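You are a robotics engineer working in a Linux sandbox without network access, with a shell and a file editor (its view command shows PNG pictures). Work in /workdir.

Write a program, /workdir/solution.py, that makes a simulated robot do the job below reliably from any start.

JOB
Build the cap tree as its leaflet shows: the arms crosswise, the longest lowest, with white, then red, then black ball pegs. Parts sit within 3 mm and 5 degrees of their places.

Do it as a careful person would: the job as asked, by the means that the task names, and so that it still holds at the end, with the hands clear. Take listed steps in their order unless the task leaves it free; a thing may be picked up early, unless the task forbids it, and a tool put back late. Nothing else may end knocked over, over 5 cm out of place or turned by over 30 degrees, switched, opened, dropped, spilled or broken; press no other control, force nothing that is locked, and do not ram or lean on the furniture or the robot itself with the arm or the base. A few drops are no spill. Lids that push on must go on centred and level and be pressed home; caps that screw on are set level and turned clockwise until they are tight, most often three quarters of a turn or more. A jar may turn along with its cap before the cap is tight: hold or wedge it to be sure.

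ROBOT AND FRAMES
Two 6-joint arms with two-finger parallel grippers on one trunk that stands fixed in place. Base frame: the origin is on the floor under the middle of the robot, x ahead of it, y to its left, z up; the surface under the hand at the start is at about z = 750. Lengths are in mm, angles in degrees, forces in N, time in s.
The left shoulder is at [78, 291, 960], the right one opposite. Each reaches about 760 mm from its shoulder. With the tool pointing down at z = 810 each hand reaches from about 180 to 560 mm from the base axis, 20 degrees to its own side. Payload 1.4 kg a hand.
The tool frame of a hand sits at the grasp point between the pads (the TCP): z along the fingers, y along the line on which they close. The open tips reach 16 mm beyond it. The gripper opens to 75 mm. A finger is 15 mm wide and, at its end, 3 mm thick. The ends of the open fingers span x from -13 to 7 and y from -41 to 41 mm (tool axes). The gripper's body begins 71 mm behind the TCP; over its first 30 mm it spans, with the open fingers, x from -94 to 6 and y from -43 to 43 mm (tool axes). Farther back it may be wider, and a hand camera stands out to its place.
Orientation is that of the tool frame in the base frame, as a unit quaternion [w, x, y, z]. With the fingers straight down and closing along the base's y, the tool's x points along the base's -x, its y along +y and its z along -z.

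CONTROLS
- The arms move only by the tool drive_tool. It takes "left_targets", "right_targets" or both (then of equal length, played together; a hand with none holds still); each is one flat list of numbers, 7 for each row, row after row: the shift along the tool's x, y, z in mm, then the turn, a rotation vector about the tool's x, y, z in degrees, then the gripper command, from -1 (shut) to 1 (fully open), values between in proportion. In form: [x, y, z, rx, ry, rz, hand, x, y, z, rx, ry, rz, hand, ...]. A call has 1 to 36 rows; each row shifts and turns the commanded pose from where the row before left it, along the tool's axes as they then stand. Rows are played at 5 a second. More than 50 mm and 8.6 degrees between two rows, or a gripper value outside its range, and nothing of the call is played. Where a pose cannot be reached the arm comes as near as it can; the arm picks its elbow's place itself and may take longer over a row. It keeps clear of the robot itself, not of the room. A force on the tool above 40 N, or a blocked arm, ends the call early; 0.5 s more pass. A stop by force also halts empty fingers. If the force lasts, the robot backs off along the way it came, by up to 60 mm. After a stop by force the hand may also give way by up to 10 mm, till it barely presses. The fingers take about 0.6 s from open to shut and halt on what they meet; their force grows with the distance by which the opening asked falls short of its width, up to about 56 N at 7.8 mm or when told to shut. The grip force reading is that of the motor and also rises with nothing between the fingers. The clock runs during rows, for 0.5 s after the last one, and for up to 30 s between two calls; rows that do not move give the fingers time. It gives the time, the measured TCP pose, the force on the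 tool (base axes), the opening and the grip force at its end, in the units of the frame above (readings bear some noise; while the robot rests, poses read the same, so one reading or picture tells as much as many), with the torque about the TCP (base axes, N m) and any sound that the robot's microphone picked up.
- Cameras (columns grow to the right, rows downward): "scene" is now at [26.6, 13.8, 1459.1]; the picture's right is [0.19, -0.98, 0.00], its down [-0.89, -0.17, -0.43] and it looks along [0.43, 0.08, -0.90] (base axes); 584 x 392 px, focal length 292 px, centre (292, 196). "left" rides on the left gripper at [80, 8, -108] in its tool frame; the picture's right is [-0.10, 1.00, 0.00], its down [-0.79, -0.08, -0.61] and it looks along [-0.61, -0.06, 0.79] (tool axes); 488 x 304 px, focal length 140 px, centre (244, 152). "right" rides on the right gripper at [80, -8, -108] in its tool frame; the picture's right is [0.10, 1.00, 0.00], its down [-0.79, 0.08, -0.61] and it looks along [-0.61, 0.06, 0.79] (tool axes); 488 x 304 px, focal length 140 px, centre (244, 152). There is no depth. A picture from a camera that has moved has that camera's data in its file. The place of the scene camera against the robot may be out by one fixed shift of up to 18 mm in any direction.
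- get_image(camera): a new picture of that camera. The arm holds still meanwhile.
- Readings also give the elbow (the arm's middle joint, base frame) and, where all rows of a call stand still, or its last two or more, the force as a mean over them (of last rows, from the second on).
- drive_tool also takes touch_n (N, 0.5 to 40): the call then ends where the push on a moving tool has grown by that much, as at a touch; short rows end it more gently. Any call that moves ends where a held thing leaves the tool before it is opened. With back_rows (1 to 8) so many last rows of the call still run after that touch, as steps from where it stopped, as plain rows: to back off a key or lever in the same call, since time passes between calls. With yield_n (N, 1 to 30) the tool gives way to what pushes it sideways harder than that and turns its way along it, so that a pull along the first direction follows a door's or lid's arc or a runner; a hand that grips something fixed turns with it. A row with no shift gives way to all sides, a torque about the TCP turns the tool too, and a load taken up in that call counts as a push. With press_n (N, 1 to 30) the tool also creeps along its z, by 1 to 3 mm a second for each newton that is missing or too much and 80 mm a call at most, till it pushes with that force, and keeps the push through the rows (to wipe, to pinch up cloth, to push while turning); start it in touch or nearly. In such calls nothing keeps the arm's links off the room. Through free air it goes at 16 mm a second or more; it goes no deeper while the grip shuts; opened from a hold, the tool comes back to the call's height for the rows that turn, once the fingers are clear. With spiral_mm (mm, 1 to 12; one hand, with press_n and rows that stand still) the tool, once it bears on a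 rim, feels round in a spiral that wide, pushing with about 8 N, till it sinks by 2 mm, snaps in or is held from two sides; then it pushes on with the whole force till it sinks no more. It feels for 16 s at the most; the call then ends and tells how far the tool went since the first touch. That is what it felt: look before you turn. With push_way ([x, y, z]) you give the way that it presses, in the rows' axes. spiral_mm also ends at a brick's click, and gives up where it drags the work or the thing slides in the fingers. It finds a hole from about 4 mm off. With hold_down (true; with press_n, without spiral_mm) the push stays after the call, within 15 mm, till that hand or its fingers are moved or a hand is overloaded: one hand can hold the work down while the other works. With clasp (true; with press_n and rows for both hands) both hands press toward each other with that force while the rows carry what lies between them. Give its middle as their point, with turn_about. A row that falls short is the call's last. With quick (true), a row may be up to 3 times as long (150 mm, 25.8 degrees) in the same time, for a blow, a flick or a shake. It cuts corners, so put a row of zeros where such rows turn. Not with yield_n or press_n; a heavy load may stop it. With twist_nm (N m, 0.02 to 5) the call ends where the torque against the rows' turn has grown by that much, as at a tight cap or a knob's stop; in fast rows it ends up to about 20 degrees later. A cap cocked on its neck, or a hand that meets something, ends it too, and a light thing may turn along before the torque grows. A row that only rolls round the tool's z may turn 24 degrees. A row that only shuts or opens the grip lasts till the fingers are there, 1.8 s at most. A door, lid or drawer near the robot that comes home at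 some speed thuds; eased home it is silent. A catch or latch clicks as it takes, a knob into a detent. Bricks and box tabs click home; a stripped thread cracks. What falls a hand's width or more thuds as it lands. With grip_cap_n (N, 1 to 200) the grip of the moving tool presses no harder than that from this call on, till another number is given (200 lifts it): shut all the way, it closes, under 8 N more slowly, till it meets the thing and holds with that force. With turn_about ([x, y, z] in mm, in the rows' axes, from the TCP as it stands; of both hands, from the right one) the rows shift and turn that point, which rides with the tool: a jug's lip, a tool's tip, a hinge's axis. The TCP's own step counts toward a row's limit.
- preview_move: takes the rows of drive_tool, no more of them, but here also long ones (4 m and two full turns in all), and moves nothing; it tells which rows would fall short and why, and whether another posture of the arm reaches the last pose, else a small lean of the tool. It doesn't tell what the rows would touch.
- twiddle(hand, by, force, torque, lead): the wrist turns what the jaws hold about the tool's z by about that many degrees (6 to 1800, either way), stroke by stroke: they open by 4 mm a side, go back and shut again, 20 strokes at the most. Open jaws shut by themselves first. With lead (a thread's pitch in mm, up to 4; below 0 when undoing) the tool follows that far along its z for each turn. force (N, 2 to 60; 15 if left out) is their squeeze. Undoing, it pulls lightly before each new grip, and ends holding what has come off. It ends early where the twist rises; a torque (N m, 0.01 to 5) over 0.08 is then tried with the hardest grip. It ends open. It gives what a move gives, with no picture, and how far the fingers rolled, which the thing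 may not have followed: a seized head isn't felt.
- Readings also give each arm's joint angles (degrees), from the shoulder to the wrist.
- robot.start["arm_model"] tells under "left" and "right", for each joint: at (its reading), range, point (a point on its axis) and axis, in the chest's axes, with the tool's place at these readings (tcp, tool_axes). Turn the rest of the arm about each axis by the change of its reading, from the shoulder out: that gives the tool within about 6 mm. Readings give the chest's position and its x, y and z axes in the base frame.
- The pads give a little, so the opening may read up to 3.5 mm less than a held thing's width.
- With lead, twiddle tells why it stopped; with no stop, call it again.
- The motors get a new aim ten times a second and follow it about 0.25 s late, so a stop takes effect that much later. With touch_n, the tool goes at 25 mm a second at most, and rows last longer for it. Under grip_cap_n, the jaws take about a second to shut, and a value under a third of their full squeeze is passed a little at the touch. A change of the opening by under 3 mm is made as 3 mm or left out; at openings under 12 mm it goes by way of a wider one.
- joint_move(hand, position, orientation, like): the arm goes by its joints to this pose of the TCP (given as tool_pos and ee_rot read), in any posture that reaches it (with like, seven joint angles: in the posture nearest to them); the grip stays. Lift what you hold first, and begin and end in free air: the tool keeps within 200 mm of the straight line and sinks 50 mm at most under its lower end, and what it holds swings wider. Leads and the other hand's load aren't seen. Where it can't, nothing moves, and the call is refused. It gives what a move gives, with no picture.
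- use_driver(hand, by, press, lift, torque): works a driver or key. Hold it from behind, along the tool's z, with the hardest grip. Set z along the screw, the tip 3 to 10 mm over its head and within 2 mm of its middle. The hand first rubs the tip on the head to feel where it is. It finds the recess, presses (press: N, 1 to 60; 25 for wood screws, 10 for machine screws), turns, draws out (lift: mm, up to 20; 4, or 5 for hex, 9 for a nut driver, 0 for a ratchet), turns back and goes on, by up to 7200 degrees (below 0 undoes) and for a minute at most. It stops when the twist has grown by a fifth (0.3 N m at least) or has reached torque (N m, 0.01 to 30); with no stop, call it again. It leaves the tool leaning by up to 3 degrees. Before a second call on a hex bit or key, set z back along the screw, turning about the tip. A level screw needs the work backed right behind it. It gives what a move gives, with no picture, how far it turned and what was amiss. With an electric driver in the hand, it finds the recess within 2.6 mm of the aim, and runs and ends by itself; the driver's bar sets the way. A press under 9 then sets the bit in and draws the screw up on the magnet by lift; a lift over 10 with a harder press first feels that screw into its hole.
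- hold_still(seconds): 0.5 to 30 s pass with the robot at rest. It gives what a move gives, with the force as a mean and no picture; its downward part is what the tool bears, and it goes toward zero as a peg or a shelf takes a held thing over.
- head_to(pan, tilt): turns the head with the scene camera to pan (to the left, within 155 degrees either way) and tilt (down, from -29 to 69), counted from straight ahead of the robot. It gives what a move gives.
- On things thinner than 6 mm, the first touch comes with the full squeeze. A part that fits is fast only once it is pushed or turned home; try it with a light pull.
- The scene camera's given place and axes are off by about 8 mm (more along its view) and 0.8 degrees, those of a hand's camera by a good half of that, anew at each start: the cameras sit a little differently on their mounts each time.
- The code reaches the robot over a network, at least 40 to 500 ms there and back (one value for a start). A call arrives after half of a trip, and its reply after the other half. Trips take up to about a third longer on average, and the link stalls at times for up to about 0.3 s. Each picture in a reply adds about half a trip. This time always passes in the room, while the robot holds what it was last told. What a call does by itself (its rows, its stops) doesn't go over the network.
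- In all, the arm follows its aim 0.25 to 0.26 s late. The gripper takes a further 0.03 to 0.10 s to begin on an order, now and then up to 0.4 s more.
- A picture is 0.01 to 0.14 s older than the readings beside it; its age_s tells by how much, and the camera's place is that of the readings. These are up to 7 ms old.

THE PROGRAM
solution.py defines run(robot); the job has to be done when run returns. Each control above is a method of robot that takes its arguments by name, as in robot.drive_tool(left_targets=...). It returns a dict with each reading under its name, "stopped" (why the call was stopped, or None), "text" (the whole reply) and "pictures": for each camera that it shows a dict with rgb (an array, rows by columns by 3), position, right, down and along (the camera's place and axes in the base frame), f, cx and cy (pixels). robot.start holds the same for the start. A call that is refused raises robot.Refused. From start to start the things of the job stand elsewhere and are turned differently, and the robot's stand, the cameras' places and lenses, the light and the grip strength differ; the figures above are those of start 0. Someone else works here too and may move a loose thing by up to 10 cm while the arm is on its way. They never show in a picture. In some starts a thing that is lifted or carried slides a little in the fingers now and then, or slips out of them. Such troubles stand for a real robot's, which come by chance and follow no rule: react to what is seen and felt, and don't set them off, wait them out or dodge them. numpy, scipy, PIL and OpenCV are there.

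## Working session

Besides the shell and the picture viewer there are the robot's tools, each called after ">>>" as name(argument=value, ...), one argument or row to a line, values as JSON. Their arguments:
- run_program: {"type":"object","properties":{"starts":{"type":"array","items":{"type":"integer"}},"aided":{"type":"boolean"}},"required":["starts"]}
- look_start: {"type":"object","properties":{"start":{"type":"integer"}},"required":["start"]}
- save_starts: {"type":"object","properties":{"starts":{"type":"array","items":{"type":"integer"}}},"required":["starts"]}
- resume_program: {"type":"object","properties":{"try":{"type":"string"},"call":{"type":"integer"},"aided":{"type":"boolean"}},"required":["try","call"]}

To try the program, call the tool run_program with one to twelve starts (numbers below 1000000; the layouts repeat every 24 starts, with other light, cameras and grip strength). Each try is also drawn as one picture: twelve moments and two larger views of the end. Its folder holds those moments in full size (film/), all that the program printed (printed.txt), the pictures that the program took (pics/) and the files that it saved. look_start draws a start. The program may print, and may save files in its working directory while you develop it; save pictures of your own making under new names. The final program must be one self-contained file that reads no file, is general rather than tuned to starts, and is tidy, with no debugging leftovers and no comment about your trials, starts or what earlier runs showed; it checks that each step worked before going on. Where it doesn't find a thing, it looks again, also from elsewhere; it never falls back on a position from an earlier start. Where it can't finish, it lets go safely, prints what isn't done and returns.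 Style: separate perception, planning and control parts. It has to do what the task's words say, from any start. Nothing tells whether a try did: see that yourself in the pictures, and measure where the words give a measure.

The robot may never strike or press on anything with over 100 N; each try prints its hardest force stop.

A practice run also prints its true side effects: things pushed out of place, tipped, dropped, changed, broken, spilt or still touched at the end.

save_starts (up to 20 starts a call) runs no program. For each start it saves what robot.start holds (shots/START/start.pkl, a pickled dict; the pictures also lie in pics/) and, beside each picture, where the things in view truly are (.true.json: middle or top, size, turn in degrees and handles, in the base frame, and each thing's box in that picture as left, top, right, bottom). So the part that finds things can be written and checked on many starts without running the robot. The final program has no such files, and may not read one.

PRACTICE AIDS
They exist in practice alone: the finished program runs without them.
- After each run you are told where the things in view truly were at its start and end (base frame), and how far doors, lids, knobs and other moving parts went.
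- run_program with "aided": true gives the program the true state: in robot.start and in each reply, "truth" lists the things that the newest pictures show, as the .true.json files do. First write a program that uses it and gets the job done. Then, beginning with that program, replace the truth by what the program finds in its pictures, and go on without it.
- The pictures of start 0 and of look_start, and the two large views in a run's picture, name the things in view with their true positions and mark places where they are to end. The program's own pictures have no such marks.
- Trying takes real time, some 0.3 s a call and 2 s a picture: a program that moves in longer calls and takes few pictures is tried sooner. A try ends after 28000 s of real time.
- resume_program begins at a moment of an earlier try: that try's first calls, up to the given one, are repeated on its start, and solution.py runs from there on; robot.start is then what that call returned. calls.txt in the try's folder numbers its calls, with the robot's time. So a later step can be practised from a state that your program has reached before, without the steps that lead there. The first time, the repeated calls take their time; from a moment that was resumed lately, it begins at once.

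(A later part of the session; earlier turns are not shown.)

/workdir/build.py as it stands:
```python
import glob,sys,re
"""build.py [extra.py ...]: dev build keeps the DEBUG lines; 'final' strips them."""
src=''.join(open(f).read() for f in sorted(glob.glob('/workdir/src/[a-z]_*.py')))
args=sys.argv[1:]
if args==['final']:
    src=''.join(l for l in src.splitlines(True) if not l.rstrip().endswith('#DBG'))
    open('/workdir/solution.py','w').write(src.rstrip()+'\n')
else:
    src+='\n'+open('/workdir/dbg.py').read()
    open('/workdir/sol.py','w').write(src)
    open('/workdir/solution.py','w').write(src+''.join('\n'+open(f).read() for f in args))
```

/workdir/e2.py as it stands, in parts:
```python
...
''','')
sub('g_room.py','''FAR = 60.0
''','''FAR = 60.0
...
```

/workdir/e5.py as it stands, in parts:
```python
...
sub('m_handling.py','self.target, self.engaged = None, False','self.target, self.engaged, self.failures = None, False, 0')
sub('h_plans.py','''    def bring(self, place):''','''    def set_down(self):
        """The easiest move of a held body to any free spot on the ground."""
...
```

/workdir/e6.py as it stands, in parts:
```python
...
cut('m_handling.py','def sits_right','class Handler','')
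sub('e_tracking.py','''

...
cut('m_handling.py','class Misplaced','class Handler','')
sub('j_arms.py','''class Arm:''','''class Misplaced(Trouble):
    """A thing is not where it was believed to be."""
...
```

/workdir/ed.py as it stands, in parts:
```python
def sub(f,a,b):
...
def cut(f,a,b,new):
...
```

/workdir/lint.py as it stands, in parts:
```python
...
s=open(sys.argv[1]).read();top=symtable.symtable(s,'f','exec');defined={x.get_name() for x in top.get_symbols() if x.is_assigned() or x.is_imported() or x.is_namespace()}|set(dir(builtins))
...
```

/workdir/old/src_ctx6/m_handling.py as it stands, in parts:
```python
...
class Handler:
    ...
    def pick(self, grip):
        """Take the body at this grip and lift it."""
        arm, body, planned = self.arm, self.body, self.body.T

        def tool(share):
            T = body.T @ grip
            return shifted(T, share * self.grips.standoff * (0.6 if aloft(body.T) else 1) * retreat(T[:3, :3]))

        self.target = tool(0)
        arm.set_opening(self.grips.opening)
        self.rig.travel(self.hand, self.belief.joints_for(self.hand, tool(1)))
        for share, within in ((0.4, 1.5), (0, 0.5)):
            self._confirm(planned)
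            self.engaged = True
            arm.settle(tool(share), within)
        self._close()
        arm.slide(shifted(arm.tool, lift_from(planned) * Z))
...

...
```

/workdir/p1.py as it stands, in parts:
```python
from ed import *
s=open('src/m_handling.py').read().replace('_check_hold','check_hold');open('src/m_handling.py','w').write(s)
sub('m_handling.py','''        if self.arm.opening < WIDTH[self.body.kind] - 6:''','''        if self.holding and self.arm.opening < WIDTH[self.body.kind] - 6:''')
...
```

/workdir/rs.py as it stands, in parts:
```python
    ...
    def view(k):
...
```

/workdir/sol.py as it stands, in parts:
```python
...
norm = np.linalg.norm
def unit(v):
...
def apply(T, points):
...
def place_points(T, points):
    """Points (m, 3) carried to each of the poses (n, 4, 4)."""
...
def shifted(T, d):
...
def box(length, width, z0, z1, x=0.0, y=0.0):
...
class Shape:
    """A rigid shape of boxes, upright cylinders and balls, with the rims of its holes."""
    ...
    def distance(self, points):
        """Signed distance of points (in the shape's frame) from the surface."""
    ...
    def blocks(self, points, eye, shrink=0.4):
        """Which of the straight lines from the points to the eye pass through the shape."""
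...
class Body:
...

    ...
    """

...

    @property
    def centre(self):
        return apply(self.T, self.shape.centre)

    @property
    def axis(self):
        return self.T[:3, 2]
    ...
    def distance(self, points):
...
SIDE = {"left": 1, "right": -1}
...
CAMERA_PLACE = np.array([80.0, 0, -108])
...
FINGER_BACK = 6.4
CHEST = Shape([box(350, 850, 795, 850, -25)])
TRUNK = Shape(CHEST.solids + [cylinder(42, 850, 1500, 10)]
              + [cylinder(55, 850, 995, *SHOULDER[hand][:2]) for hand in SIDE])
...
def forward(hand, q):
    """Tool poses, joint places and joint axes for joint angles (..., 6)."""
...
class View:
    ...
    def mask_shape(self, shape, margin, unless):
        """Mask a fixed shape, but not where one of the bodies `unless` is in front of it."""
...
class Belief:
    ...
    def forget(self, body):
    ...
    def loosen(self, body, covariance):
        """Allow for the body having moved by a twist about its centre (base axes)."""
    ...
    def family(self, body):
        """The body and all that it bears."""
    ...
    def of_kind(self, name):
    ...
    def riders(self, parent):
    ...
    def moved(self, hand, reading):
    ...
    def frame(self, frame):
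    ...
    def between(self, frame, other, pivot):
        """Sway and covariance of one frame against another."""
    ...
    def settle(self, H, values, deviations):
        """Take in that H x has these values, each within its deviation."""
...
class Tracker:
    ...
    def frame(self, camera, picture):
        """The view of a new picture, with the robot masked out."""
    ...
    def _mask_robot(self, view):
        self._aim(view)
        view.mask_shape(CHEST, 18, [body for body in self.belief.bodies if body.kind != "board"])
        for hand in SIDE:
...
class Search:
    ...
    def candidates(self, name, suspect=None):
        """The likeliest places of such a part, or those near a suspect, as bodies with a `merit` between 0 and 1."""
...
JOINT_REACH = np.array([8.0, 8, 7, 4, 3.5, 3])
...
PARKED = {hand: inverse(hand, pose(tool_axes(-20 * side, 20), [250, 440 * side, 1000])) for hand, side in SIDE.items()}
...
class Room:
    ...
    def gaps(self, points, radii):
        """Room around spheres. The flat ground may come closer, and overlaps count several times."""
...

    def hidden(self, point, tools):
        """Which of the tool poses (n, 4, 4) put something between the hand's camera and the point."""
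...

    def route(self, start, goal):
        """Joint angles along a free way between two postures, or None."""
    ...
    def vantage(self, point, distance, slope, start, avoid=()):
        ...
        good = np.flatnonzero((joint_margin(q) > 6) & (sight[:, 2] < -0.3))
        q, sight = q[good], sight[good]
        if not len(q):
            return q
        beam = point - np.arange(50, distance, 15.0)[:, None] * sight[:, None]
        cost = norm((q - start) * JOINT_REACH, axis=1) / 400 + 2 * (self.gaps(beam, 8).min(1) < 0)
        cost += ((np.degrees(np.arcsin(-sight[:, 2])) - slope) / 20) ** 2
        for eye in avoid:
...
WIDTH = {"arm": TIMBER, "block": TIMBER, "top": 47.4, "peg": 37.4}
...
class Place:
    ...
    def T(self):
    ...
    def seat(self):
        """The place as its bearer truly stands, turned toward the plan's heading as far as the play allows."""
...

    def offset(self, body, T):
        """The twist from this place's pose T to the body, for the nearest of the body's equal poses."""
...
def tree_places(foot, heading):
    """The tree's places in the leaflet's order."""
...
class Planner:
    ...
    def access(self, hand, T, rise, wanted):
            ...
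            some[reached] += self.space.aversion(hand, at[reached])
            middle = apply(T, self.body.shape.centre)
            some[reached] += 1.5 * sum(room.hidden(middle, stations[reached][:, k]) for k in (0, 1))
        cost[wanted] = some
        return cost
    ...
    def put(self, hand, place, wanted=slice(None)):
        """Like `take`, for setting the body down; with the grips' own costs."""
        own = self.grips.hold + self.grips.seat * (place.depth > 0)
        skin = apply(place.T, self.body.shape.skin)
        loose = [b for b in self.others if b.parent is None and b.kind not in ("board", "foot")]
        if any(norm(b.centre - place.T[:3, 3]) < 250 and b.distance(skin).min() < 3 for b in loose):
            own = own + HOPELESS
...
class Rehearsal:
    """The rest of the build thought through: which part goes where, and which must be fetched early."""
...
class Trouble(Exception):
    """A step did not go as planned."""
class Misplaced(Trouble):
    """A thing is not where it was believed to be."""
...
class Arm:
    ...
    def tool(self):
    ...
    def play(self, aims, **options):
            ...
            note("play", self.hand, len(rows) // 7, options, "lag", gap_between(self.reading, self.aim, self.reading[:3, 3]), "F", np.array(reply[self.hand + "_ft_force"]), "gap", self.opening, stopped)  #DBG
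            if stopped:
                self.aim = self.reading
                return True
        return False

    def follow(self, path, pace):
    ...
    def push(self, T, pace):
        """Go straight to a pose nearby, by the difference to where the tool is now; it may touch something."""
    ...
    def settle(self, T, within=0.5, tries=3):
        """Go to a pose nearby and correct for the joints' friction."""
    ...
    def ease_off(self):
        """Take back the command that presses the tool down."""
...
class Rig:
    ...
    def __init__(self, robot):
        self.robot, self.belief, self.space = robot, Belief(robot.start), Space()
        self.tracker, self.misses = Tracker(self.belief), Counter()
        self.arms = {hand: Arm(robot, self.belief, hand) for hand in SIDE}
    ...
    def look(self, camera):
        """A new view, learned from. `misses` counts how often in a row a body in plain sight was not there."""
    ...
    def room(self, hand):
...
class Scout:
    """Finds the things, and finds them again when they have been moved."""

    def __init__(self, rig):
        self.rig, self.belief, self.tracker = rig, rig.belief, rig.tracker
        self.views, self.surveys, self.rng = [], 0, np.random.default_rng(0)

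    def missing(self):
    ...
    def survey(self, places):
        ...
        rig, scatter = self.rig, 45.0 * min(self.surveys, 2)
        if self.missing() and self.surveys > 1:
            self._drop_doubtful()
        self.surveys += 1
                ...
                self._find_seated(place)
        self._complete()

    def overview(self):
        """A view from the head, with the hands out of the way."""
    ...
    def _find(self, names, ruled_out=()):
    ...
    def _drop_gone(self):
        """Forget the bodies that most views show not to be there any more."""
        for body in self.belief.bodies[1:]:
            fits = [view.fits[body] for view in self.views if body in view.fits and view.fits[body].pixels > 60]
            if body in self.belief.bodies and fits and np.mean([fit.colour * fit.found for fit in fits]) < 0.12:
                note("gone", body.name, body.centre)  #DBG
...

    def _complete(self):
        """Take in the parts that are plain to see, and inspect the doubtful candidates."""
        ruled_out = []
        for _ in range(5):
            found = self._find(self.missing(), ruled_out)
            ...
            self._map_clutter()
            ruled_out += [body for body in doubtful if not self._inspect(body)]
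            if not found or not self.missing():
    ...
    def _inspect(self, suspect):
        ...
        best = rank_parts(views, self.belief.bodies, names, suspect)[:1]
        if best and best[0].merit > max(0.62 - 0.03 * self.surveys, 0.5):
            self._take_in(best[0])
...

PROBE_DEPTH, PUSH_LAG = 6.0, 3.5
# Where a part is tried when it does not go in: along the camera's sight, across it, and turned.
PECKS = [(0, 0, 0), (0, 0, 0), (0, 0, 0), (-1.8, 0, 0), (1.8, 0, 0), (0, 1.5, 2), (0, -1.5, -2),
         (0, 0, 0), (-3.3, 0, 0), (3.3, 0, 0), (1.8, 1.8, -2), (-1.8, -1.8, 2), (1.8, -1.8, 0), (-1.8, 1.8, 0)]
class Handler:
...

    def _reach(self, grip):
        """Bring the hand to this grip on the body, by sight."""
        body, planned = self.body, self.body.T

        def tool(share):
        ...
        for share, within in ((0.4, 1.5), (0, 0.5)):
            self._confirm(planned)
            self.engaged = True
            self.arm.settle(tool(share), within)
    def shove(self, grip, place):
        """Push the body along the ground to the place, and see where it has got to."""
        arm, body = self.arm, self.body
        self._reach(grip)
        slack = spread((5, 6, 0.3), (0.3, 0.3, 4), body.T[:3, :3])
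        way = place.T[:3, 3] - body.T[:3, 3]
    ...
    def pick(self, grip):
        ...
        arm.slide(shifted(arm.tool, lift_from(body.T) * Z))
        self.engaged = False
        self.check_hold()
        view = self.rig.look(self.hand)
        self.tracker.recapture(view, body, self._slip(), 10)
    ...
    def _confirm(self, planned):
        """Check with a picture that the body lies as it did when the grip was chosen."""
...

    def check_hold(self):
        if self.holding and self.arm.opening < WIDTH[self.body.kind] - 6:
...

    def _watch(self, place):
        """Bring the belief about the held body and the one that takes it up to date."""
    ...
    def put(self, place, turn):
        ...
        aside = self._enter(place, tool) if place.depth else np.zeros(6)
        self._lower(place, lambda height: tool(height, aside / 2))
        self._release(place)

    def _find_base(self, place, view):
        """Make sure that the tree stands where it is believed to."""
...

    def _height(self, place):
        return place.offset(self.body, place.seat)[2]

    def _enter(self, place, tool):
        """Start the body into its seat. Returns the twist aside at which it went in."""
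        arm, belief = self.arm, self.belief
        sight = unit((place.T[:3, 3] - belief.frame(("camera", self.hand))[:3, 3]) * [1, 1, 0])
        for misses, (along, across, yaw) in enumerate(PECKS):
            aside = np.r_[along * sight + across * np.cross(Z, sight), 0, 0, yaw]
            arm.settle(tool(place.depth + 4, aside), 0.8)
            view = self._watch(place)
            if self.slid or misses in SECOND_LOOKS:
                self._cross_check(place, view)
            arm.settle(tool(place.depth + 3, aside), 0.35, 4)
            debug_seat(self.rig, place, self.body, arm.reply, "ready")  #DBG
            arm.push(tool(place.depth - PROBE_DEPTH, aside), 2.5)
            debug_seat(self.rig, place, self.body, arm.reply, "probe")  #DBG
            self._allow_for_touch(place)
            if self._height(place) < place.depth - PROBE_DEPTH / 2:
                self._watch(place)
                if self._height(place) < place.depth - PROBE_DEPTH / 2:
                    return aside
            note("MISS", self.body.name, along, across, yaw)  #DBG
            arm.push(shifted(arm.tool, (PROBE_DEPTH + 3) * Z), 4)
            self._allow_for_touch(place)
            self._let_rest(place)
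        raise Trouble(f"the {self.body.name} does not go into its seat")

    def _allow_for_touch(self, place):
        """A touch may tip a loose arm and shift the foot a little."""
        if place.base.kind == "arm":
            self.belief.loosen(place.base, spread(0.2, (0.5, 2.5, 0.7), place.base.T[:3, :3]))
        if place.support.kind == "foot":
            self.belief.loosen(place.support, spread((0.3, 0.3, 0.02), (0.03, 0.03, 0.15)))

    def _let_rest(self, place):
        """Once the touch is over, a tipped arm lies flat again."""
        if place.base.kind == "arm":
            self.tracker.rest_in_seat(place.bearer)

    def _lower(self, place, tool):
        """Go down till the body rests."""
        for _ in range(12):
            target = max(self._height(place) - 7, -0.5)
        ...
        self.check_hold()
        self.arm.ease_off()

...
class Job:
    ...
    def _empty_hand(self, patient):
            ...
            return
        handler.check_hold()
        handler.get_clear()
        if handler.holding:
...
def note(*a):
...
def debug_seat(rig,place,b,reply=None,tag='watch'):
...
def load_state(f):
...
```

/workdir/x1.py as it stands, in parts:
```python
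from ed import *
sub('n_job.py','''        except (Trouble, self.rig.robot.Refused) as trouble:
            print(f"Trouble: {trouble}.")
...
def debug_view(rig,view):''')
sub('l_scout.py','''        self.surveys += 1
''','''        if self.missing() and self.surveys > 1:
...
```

View /workdir/m.png

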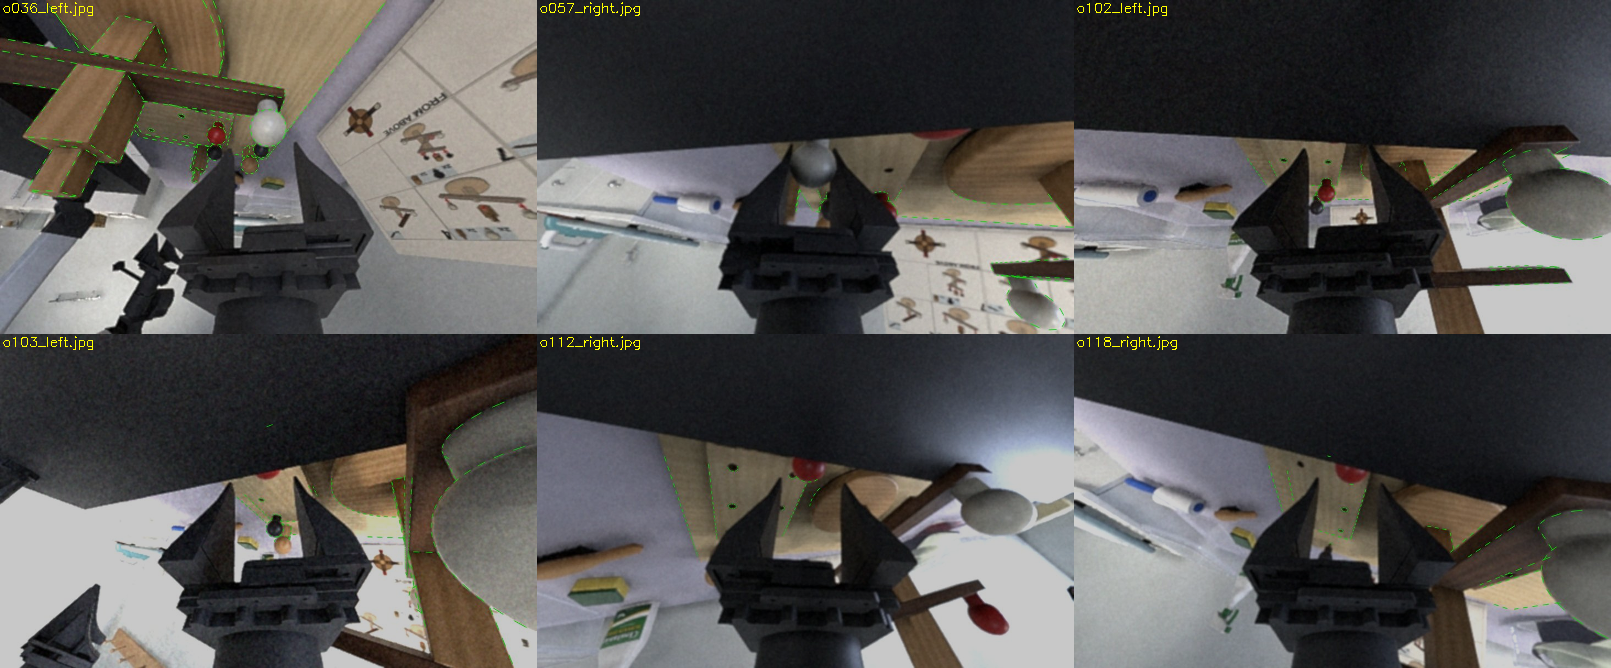

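```bash
cd /workdir && cat src/f_search.py
```

```text
# =============================================================================
# Perception: finding things whose place is not known
# =============================================================================

TABLE_AREA = np.array([[100.0, -720], [860, 720]])
# For each kind: the radius of the blob that it makes, that blob's heights over the table, how far
# the part's middle may be from the blob (own axes), and the part's tilt when it lies.
BLOBS = {"foot": (75, (33,), (8, 8, 0), 0), "arm": (17, (15,), (110, 0, 0), 0),
         "block": (19, (17, 30, 45, 60), (0, 0, 22), 90), "top": (22, (24, 36, 50, 64), (0, 0, 16), 82),
         "peg": (18, (19, 30, 42, 54), (0, 0, 0), 73)}


# The clear box shows mainly by the caps in it; its middle is about this far from their nearest corner.
CLEAR_BOX = Shape(tray(326, 186, 30, 0, 40) + tray(346, 208, 33, 40, 90) + tray(371, 237, 36, 90, 110))
BOX_MIDDLE = np.array([99.0, 60.0])


def area_grid(cell):
    return np.stack(np.meshgrid(*(np.arange(*ends, cell) for ends in TABLE_AREA.T), indexing="ij"), -1)


def find_board(view):
    """The board's pose: the warm-coloured rectangle on the table, its rack told by the edges."""
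    cell, grid = 5.0, area_grid(5.0)
    warmth = view.tones[..., 1] - view.tones[..., 2]
    vote = np.float32(np.where(warmth - np.median(warmth) > 0.22, 1, -1) * view.free)
    vote = view.sample(view.project(at_level(grid, BOARD_Z))[0], vote)
    around = at_level(np.stack(np.mgrid[-80:81, -80:81], -1) * cell, 4)
    guesses = []
    for yaw in range(0, 180, 2):
        outside = SHAPES["board"].distance(around @ rot(yaw * Z))
        match = cv2.filter2D(vote, -1, np.float32(np.where(outside < 0, 1, -1.0 * (outside < 25))),
                             borderType=cv2.BORDER_CONSTANT)
        guesses.append((match.max(), yaw, *grid.reshape(-1, 2)[match.argmax()]))
    _, yaw, x, y = max(guesses)
    fits = []
    for T in (pose(rot((yaw + half) * Z), [x, y, TABLE_Z]) for half in (0, 180)):
        fit = fit_things([view], [(SHAPES["board"], T)], T[:3, 3], spread((8, 8, 10), (1, 1, 2)))
        fits.append((fit.score, fit.quality, fit.motion @ T))
    _, quality, T = max(fits, key=lambda f: f[0])
    return T if quality > 0.4 else None


def rest_spread(body):
    """How unsure the pose of a newly found body is, about its centre."""
    if body.kind == "arm":
        return spread(4, (4, 1, 1), body.T[:3, :3])
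    if angle(body.axis, Z) > 25:
        return spread(3, 9)
    return spread(3, (1, 1, 15))


class Search:
    """Looks for parts in several views at once, wherever the known bodies do not explain the pixels."""

    def __init__(self, views, known):
        self.views, self.known, self.rng = views, list(known), np.random.default_rng(0)
        parts = [body for body in known if body.kind != "board"]
        self.open = [np.float32(view.free * (view.depth_map(parts, 2) == 0)) for view in views]

    def candidates(self, name, suspect=None):
        """The likeliest places of such a part, or those near a suspect, as bodies with a `merit` between 0 and 1."""
        model = Body(name, np.eye(4))
        self.maps = [np.dstack([view.shares[model.colour] * part, part]) for view, part in zip(self.views, self.open)]
        seeds = list(islice(self._seeds(model, suspect), 2 if suspect else 12)) * (3 if suspect else 1)
        found, best = [], 0.0
        if suspect and suspect.name == name:
            found.append((self._rate(model, self._polish(suspect, 0).T[None])[0], suspect.T))
        for seed in seeds:
            merit, T = self._grow(model, seed, 0.7 * best)
            found.append((merit, T))
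            best = max(best, merit)
        return [self._polish(Body(name, T), merit) for merit, T in found if merit > max(0.25, 0.7 * best)]

    def _contrast(self, inner, outer, clear, radius):
        """Mean over the views of how much more the inner points show the colour than those around.

        `outer(view)` gives the points around, `clear(view, points)` which of them count.
        """
        total, weight = 0.0, 0.3
        for view, colour in zip(self.views, self.maps):
            uv, depth = view.project(inner)
            inside = view.sample(uv, colour).mean(1) * (depth.min(1) > 20)[:, None]
            around = outer(view)
            counts = clear(view, around)[..., None]
            beside = (view.sample(view.project(around)[0], colour) * counts).sum(1)
            trust = inside[:, 1] * np.sqrt(np.minimum(radius * view.f / np.maximum(depth[:, 0], 20) / 8, 2))
            total += trust * (inside[:, 0] / (inside[:, 1] + 1e-3) - beside[:, 0] / (beside[:, 1] + 1e-3))
            weight += trust
        return total / weight

    def _seeds(self, model, suspect):
        """Places where the views agree on a blob of the part's colour, the clearest first."""
        radius, heights = BLOBS[model.kind][:2]
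        xy = area_grid(10.0).reshape(-1, 2)
        if suspect:
            xy = xy[norm(xy - suspect.centre[:2], axis=1) < 45]
        centres = np.vstack([at_level(xy, TABLE_Z + height) for height in heights])

        def halo(view):
            spokes = np.cross((centres - view.eye)[:, None], ring(8) @ view.T[:3, :3].T)
            return centres[:, None] + 1.6 * radius * spokes / (norm(spokes, axis=2, keepdims=True) + 1e-6)

        merit = self._contrast(centres[:, None] + 0.5 * radius * ring(5), halo,
                               lambda view, points: np.ones(points.shape[:2]), radius)
        while merit.max(initial=0) > 0.15:
            seed = centres[merit.argmax()]
            merit[norm(centres[:, :2] - seed[:2], axis=1) < 2.2 * radius] = 0
            yield seed

    def _rate(self, model, T):
        """How well the part at each of the poses covers a blob of its colour."""
        shape = model.shape
        some = np.linspace(0, len(shape.skin) - 1, 70).astype(int)
        shell = (shape.skin + 7 * shape.normals)[some]

        def off_the_outline(view, _):
            eyes = np.repeat(((view.eye - T[:, :3, 3])[:, None] @ T[:, :3, :3])[:, 0], len(shell), 0)
            far = 2 * np.tile(shell, (len(T), 1)) - eyes
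            return ~shape.blocks(far, eyes, -2).reshape(len(T), -1)

        merit = self._contrast(place_points(T, (shape.skin - 1.5 * shape.normals)[some]),
                               lambda view: place_points(T, shell), off_the_outline, BLOBS[model.kind][0])
        corners = place_points(T, np.vstack(shape.hulls))
        lowest = corners[np.arange(len(T)), corners[..., 2].argmin(1)]
        height = lowest[:, 2] - TABLE_Z
        afloat = np.min([height] + [body.distance(lowest) for body in self.known], 0)
        leaning = (T[:, 2, 2] < 0.98) & (np.abs(T[:, 2, 2] - np.cos(np.radians(BLOBS[model.kind][3]))) > 0.17)
        return merit - np.maximum(-2 - height, 0) / 40 - np.clip(afloat - 2, 0, 20) / 80 - 0.05 * leaning

    def _grow(self, model, seed, hopeless):
        """The best pose near a seed and its merit, by breeding guesses."""
        rng, n, middle = self.rng, 240, model.shape.centre
        _, _, core, lying = BLOBS[model.kind]
        rise = np.array([1, 1, len(self.views) > 1])
        R = (spin(2, rng.random(n) * 360) @ spin(1, rng.choice([0, 1, 1, 0.7], n) * lying)
             @ spin(2, rng.choice([0, 0, 30, 60], n)* (lying > 0)))
        centres = seed + (R @ (rng.uniform(-1, 1, (n, 3)) * core)[..., None])[..., 0] + rng.normal(size=(n, 3)) * 3 * rise
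        if not lying:
            centres[:, 2] = BOARD_Z + middle[2]
        merit = self._rate(model, poses(R, centres - R @ middle))
        for scale in (1.0, 0.8, 0.6, 0.45, 0.3, 0.2):
            parents = np.argsort(-merit)[:10]
            if scale < 1 and merit.max() < hopeless * (1 - scale / 3):
                break
            k = np.repeat(parents, 9)
            tilted = R[k, 2, 2] < 0.99
            turn = rng.normal(size=(len(k), 3)) * scale * 700 / model.shape.radius * np.c_[tilted, tilted, 1 + 0 * k] / 1.5
            half_turn = spin(2, 180.0 * (tilted & (rng.random(len(k)) < 0.1)))
            step = (R[k] @ (rng.normal(size=(len(k), 3)) * (4 + np.array(core) / 4) * scale)[..., None])[..., 0]
            R = np.vstack([R[parents], half_turn @ Rotation.from_rotvec(turn, degrees=True).as_matrix() @ R[k]])
            centres = np.vstack([centres[parents], centres[k] + step * rise])
            merit = np.r_[merit[parents], self._rate(model, poses(R, centres - R @ middle)[len(parents):])]
        return merit.max(), poses(R, centres - R @ middle)[merit.argmax()]

    def _polish(self, body, colour_merit):
        """Fit a candidate to the edges; one with a square section from several turns."""
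        blockers, fits = [other.solid for other in self.known], []
        for turn in (0, 22, 45, 67) if body.kind in ("foot", "block", "top") else (0,):
            T = body.T @ pose(rot(turn * Z))
            fit = fit_things(self.views, [(body.shape, T)], body.centre, rest_spread(body), blockers)
            fits.append((fit.score, fit.quality, fit.motion @ T))
        score, quality, T = max(fits, key=lambda f: f[0])
        body = Body(body.name, T)
        body.merit, body.score = (colour_merit + quality) / 2, score * colour_merit
        body.detail = (colour_merit, quality, score)  #DBG
        return body


def overlap(a, b):
    return b.kind != "board" and (b.distance(apply(a.T, a.shape.skin - 6 * a.shape.normals)) < 0).mean() > 0.08


def rank_parts(views, known, names, suspect=None):
    """Candidates for the named parts, no two in one place, the clearest first."""
    search, kept = Search(views, known), []
    candidates = [body for name in sorted(set(names)) for body in search.candidates(name, suspect)]
    for body in sorted(candidates, key=lambda b: -b.score):
        if not any(overlap(body, other) for other in kept + search.known):
            kept.append(body)
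    kept.sort(key=lambda b: -b.merit)
    note("   cands", *["%s(%d,%d,%d t%d) %.2f %.2f %d;" % (c.name, *c.centre, angle(c.axis, Z), *c.detail) for c in kept])  #DBG
    return kept


def find_parts(views, known, names, least=0.4):
    """Bodies for as many of the named parts as the views show."""
    names, found = list(names), []
    while names:
        candidates, before = rank_parts(views, known + found, names), len(found)
        for body in candidates:
            if body.merit > max(least, candidates[0].merit - 0.15) and body.name in names:
                names.remove(body.name)
                found.append(body)
        if len(found) == before:
            break
    return found


def find_box(views, middle):
    """The pose of the clear box near this guess, by the dark line round its lid."""
    def grid(rows, columns):
        return 2.0 * np.stack(np.mgrid[-rows:rows + 1, -columns:columns + 1], -1)

    lines, points, shifts = 0, at_level(middle + grid(135, 110), TABLE_Z + 100), grid(30, 30)
    for view in views:
        fine = view.tones[..., 0] - cv2.GaussianBlur(view.tones[..., 0], (0, 0), 2)
        lines += view.sample(view.project(points)[0], np.clip(fine, -0.03, 0.03) * view.free)
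    guesses = []
    for yaw in range(-14, 15):
        off = (norm(np.maximum(np.abs(grid(105, 80) @ rot(yaw * Z)[:2, :2]) - [141, 74], 0), axis=-1) - 36) / 4
        match = cv2.matchTemplate(np.float32(lines), np.float32((off ** 2 - 1) * np.exp(-off ** 2 / 2)), cv2.TM_CCORR)
        match -= (norm(shifts, axis=-1) / 13) ** 2 + (yaw / 5) ** 2
        guesses.append((match.max(), yaw, *shifts.reshape(-1, 2)[match.argmax()]))
    _, yaw, *shift = max(guesses)
    return pose(rot(yaw * Z), [*middle + shift, TABLE_Z])


class Clutter:
    """What else stands on the table: all that no view shows to be empty, grown from the table upward."""

    CELL, LAYERS = 8.0, 36

    def __init__(self):
        grid = area_grid(self.CELL)
        heights = TABLE_Z + self.CELL * (np.arange(self.LAYERS) + 0.5)
        self.cells = np.float32(np.stack([at_level(grid, z) for z in heights], 2))
        self.empty, self.seen = np.zeros((2,) + self.cells.shape[:3], bool)
        self.field, self.boxes = np.full(self.empty.shape, 200.0), []

    def carve(self, views, bodies):
        board = next(body for body in bodies if body.kind == "board")
        for view in views:
            bare = cv2.medianBlur(np.uint8(view.bare), 5)
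            known = view.depth_map([body for body in bodies if body is not board], 5)
            bare = cv2.erode(bare | (known > 0), np.ones((3, 3), np.uint8))
            uv, depth = view.project(self.cells)
            inside = (depth > 40) & (uv > 0).all(-1) & (uv < view.free.shape[::-1]).all(-1)
            column, row = uv[inside].astype(int).T
            shown = (view.free[row, column] > 0) & ((known[row, column] == 0) | (depth[inside] < known[row, column]))
            self.seen[inside] |= shown
            self.empty[inside] |= shown & (bare[row, column] > 0)
        solid = self.seen & ~self.empty
        solid[..., 0] &= self.cells[:, :, 0, 0] > apply(board.T, board.shape.hulls[0])[:, 0].min()
        solid[..., 0] = cv2.morphologyEx(np.uint8(solid[..., 0]), cv2.MORPH_OPEN, np.ones((2, 2), np.uint8))
        for k in range(1, self.LAYERS):
            solid[..., k] &= solid[..., k - 1] | np.pad(solid[:-1, :, k - 1], ((1, 0), (0, 0)))
        self.boxes = [find_box(views, corner + BOX_MIDDLE) for corner in self._heaps(solid.sum(2) * self.CELL)]
        for T in self.boxes:
            over = CLEAR_BOX.distance(at_level(apply(inv(T), self.cells[:, :, 0])[..., :2], 100.0)) < 30
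            solid[over, int(CLEAR_BOX.height / self.CELL):] = False
        if solid.any():
            depth, distance = distance_transform_edt(solid), distance_transform_edt(~solid)
            self.field = self.CELL * np.where(solid, 0.5 - depth, distance - 0.5)

    def _heaps(self, heights):
        """The nearest corner of each broad, low heap."""
        covered = cv2.morphologyEx(np.uint8(heights > 20), cv2.MORPH_OPEN, np.ones((6, 6), np.uint8))
        count, labels = cv2.connectedComponents(covered)
        for k in range(1, count):
            xy = self.cells[labels == k, 0, :2]
            if np.ptp(xy, axis=0).min() > 140 and np.median(heights[labels == k]) < 200:
                yield xy.min(0) - self.CELL / 2

    def distance(self, points):
        index = (points - self.cells[0, 0, 0]) / self.CELL
        inside = np.clip(index, 0, np.array(self.field.shape) - 1)
        return map_coordinates(self.field, np.moveaxis(inside, -1, 0), order=1) + self.CELL * norm(index - inside, axis=-1)
```

```bash
cd /workdir && export OMP_NUM_THREADS=1 && python3 - <<'E'
from ed import *
# slips
sub('j_arms.py','''            if stopped:
                self.aim = self.reading
                return True
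        return False
''','''            self.aim = self.reading if stopped else self.aim
            self._check_hold()
            if stopped:
                return True
        return False

    def _check_hold(self):
        for body in self.belief.riders(self.hand):
            if self.opening < WIDTH[body.kind] - 6:
                self.belief.forget(body)
                raise Misplaced(f"the {body.name} slipped out of the fingers")
''')
cut('m_handling.py','    def check_hold(self):','    def _watch(','')
sub('m_handling.py','''        self.engaged = False
        self.check_hold()
''','''        self.engaged = False
''')
sub('m_handling.py','''        self.check_hold()
        tracker,''','''        tracker,''')
sub('m_handling.py','''        self.check_hold()
        self.arm.ease_off()''','''        self.arm.ease_off()''')
sub('n_job.py','''        handler.check_hold()
''','')
# shove
sub('m_handling.py','''    def _reach(self, grip):
        """Bring the hand to this grip on the body, by sight."""
        body, planned = self.body, self.body.T
''','''    def _reach(self, grip, look):
        """Bring the hand to this grip on the body; `look` is called at the halts on the way."""
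        body = self.body
''')
sub('m_handling.py','''            self._confirm(planned)
''','''            look()
''')
sub('m_handling.py','''        self._reach(grip)
        slack''','''        self._reach(grip, lambda: self.rig.look(self.hand))
        slack''')
sub('m_handling.py','''        arm, body = self.arm, self.body
        self._reach(grip)
''','''        arm, body, planned = self.arm, self.body, self.body.T
        self._reach(grip, lambda: self._confirm(planned))
''')
# insertion
cut('m_handling.py','    def _enter(','    def _allow_for_touch','''    def _enter(self, place, tool):
        """Start the body into its seat. Returns the twist aside at which it went in."""
        arm, ahead = self.arm, unit(self._sight(place) * [1, 1, 0])
        for along, across, yaw in PECKS:
            aside = np.r_[along * ahead + across * np.cross(Z, ahead), 0, 0, yaw]
            arm.settle(tool(place.depth + 4, aside), 0.8)
            self._watch(place)
            arm.settle(tool(place.depth + 3, aside), 0.35, 4)
            debug_seat(self.rig, place, self.body, arm.reply, "ready")  #DBG
            if self._probe(place, tool(place.depth - PROBE_DEPTH, aside)):
                return aside
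            note("MISS", self.body.name, along, across, yaw)  #DBG
            self._learn_from_rim(place)
            debug_seat(self.rig, place, self.body, None, "rim")  #DBG
            arm.push(shifted(arm.tool, (PROBE_DEPTH + 3) * Z), 4)
            self._allow_for_touch(place)
            self._let_rest(place)
        raise Trouble(f"the {self.body.name} does not go into its seat")

    def _probe(self, place, T):
        """Feel down toward T. Returns whether the body has gone into its seat."""
        arm, free = self.arm, self.arm.upthrust
        for _ in range(3):
            arm.push(T, 2.5)
            blocked = arm.upthrust > free + TOUCH_FORCE
            if blocked or self._height(place) < place.depth - PROBE_DEPTH + 2:
                break
        debug_seat(self.rig, place, self.body, arm.reply, "probe")  #DBG
        self._allow_for_touch(place)
        self._watch(place)
        return self._height(place) < place.depth - PROBE_DEPTH * (0.75 if blocked else 0.5)

    def _learn_from_rim(self, place):
        """A body that has missed rests on the rim of its seat. That tells its range better than the camera does."""
        belief, doubt = self.belief, np.r_[RANGE_DOUBT * self._sight(place), 0, 0, 0]
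        belief.loosen(self.body, np.outer(doubt, doubt))
        H = belief.between(self.body, place.base, place.mouth)[0][2:3]
        belief.settle(H, [place.depth - self._height(place)], [0.7])

''')
sub('m_handling.py','''    def _height(self, place):
''','''    def _sight(self, place):
        return unit(place.mouth - self.belief.frame(("camera", self.hand))[:3, 3])

    def _height(self, place):
''')
sub('m_handling.py','''PROBE_DEPTH, PUSH_LAG = 6.0, 3.5
''','''PROBE_DEPTH, PUSH_LAG, RANGE_DOUBT = 6.0, 3.5, 4.0
TOUCH_FORCE = 4.5
''')
sub('m_handling.py','''        self._lower(place, lambda height: tool(height, aside / 2))
''','''        self._lower(place, lambda height: tool(height, aside / 2))
        if place.depth and self._height(place) > place.depth - PROBE_DEPTH:
            raise Trouble(f"the {self.body.name} sticks at the mouth of its seat")
''')
sub('h_plans.py','''    def offset(self, body, T):''','''    @property
    def mouth(self):
        """Where the part's underside is as it begins to go in."""
        return apply(self.seat, self.depth * Z)

    def offset(self, body, T):''')
# chest
sub('h_plans.py','''        own = self.grips.hold + self.grips.seat * (place.depth > 0)
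        skin = apply(place.T, self.body.shape.skin)
''','''        skin = apply(place.T, self.body.shape.skin)
        own = self.grips.hold + self.grips.seat * (place.depth > 0) + 2 * max(18 - TRUNK.distance(skin).min(), 0)
''')
sub('h_plans.py','''            middle = apply(T, self.body.shape.centre)
            some[reached] += 1.5 * sum(room.hidden(middle, stations[reached][:, k]) for k in (0, 1))
''','''            eyes = place_points(stations[reached][:, :2].reshape(-1, 4, 4), CAMERA_PLACE[None])[:, 0]
            some[reached] += 1.5 * room.cover(apply(T, self.body.shape.centre), eyes).reshape(-1, 2).sum(1)
''')
cut('g_room.py','    def hidden(','    def route(','''    def cover(self, point, eyes):
        """How badly the point is hidden from each of the eyes: 1 by things, which may leave some of it, 3 by the chest."""
        beam = point + np.linspace(0.25, 0.9, 12)[:, None] * (eyes[:, None] - point)
        return np.maximum(self.distance(beam).min(1) < 4, 3 * CHEST.blocks(eyes, point - 15 * Z, -CHEST_MARGIN))

''')
sub('g_room.py','''        q, sight = q[good], sight[good]
        if not len(q):
            return q
        beam = point - np.arange(50, distance, 15.0)[:, None] * sight[:, None]
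        cost = norm((q - start) * JOINT_REACH, axis=1) / 400 + 2 * (self.gaps(beam, 8).min(1) < 0)
''','''        q, sight = q[good], sight[good]
        if not len(q):
            return q
        cost = norm((q - start) * JOINT_REACH, axis=1) / 400 + 2 * self.cover(point, eyes[good])
''')
sub('b_robot.py','CHEST = Shape([box(350, 850, 795, 850, -25)])','CHEST, CHEST_MARGIN = Shape([box(350, 850, 795, 850, -25)]), 18.0')
sub('e_tracking.py','view.mask_shape(CHEST, 18,','view.mask_shape(CHEST, CHEST_MARGIN,')
# survey
sub('l_scout.py','''    """Finds the things, and finds them again when they have been moved."""
''','''    """Finds the things, and finds them again when they have been moved.

    `decoys` are things that look like parts while none is missing; `vain` counts the latest surveys that fell short.
    """
''')
sub('l_scout.py','''        self.views, self.surveys, self.rng = [], 0, np.random.default_rng(0)
''','''        self.views, self.decoys, self.surveys, self.vain = [], [], 0, 0
        self.rng = np.random.default_rng(0)
''')
sub('l_scout.py','''        if self.missing() and self.surveys > 1:
''','''        if self.vain > 1:
''')
sub('l_scout.py','''        self._complete()

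''','''        self._complete(self.decoys if self.vain < 4 else [])
        self.vain = self.vain + 1 if self.missing() else 0
        if not self.vain and not self.decoys:
            self.decoys = self._find(["block", "top"])

''')
sub('l_scout.py','''    def _complete(self):
        """Take in the parts that are plain to see, and inspect the doubtful candidates."""
        ruled_out = []
''','''    def _complete(self, ruled_out):
        """Take in the parts that are plain to see, and inspect the doubtful candidates."""
''')
sub('l_scout.py','ruled_out += [body for','ruled_out = ruled_out + [body for')
sub('l_scout.py','max(0.62 - 0.03 * self.surveys, 0.5)','max(0.59 - 0.03 * self.vain, 0.5)')
sub('l_scout.py','''        """Forget the bodies that most views show not to be there any more."""
        for body in self.belief.bodies[1:]:
            fits = [view.fits[body] for view in self.views if body in view.fits and view.fits[body].pixels > 60]
''','''        """Forget the bodies that most views show not to be there any more, with all that they bear."""
        for body in self.belief.bodies[1:]:
            fits = [view.fits[member] for view in self.views for member in self.belief.family(body) if member in view.fits]
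            fits = [fit for fit in fits if fit.pixels > 60 and (fit.size > 5 or fit.colour < 0.2)]
''')
E
python3 build.py && python3 lint.py solution.py; python3 - <<'E'
from sol import *
import time
for f in ('020_start18/states1','020_start29/states1','020_start21/states1'):
    B,C,S,places=load_state('runs/%s.pkl'%f)
    for h in SIDE: B.moved(h,forward(h,PARKED[h])[0])
    for hd in (0,90):
        t=time.time();R=Rehearsal(B,S,tree_places(B.of_kind('foot')[0],hd))
        print(f,hd,' '.join("%s %.1f%s"%(p.name[0]+p.name.split()[-1][0],R.costs[p],"E"*(R.parts[p] in R.early)) for p in R.places),'%.0fs'%(time.time()-t))
E
```

```text
attr? room.min 1586
attr? room.argmax 2409
attr? (share * place).sum 663
020_start18/states1 0 la 39.7 bb 0.0 wp 0.0 wp 31.5 ma 0.3 bb 0.1 rp 4.2 rp 0.8 sa 3.4 tt 0.4 bp 0.1 bp 2.0 6s
020_start18/states1 90 la 0.2 bb 0.0 wp 0.0 wp 0.2 ma 0.3 bb 0.1 rp 1.3 rp 5.0E sa 5.6 tt 0.4 bp 0.1 bp 2.1 7s
020_start29/states1 0 la 0.2 bb 0.0 wp 0.0 wp 0.9 ma 40.0 bb 8.4 rp 0.8 rp 4.4 sa 6.1E tt 0.5 bp 0.4 bp 3.6 7s
020_start29/states1 90 la 0.2 bb 0.0 wp 0.9 wp 0.0 ma 40.0 bb 8.4 rp 0.7 rp 2.3 sa 6.0E tt 0.5 bp 2.7 bp 0.5 6s
020_start21/states1 0 la 0.2 bb 0.0 wp 0.1 wp 0.4 ma 0.2 bb 0.8 rp 0.5 rp 0.0 sa 5.6E tt 0.1 bp 0.9 bp 0.0 4s
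020_start21/states1 90 la 0.2 bb 5.0E wp 0.0 wp 0.0 ma 0.4 bb 0.8 rp 0.6 rp 0.0 sa 5.5 tt 0.1 bp 0.0 bp 0.9 5s
```

```bash
cd /workdir && export OMP_NUM_THREADS=1 && python3 build.py && python3 lint.py solution.py x | tail -20 && ls runs | tail -12 && wc -l src/*.py
```

```text
attr? room.min 1586
attr? room.argmax 2409
attr? (share * place).sum 663
unused ['NoClutter', '_LOG', '__init__', 'at_height', 'explain', 'load_state', 'run', 'surprise', 'true_bodies']
long [1059, 1202, 1212, 1246, 1332, 1382, 1402, 1449, 1501, 1598, 1747, 1789, 1888, 1909, 1934, 1996, 2080, 2095, 2168, 2209, 2604, 2670, 2674, 2677, 2696, 2700, 2701, 2707, 2708, 2715, 2728, 2735, 2740, 2743, 2747, 2748, 2754, 2756, 2767, 2771, 2772]
018_start29
019_start29
020_start14
020_start16
020_start18
020_start2
020_start20
020_start21
020_start22
020_start23
020_start29
020_start6
   298 src/a_geometry.py
   115 src/b_robot.py
   261 src/c_vision.py
   181 src/d_belief.py
   208 src/e_tracking.py
   270 src/f_search.py
   197 src/g_room.py
   408 src/h_plans.py
   124 src/j_arms.py
    63 src/k_rig.py
   157 src/l_scout.py
   246 src/m_handling.py
   138 src/n_job.py
  2666 total
```

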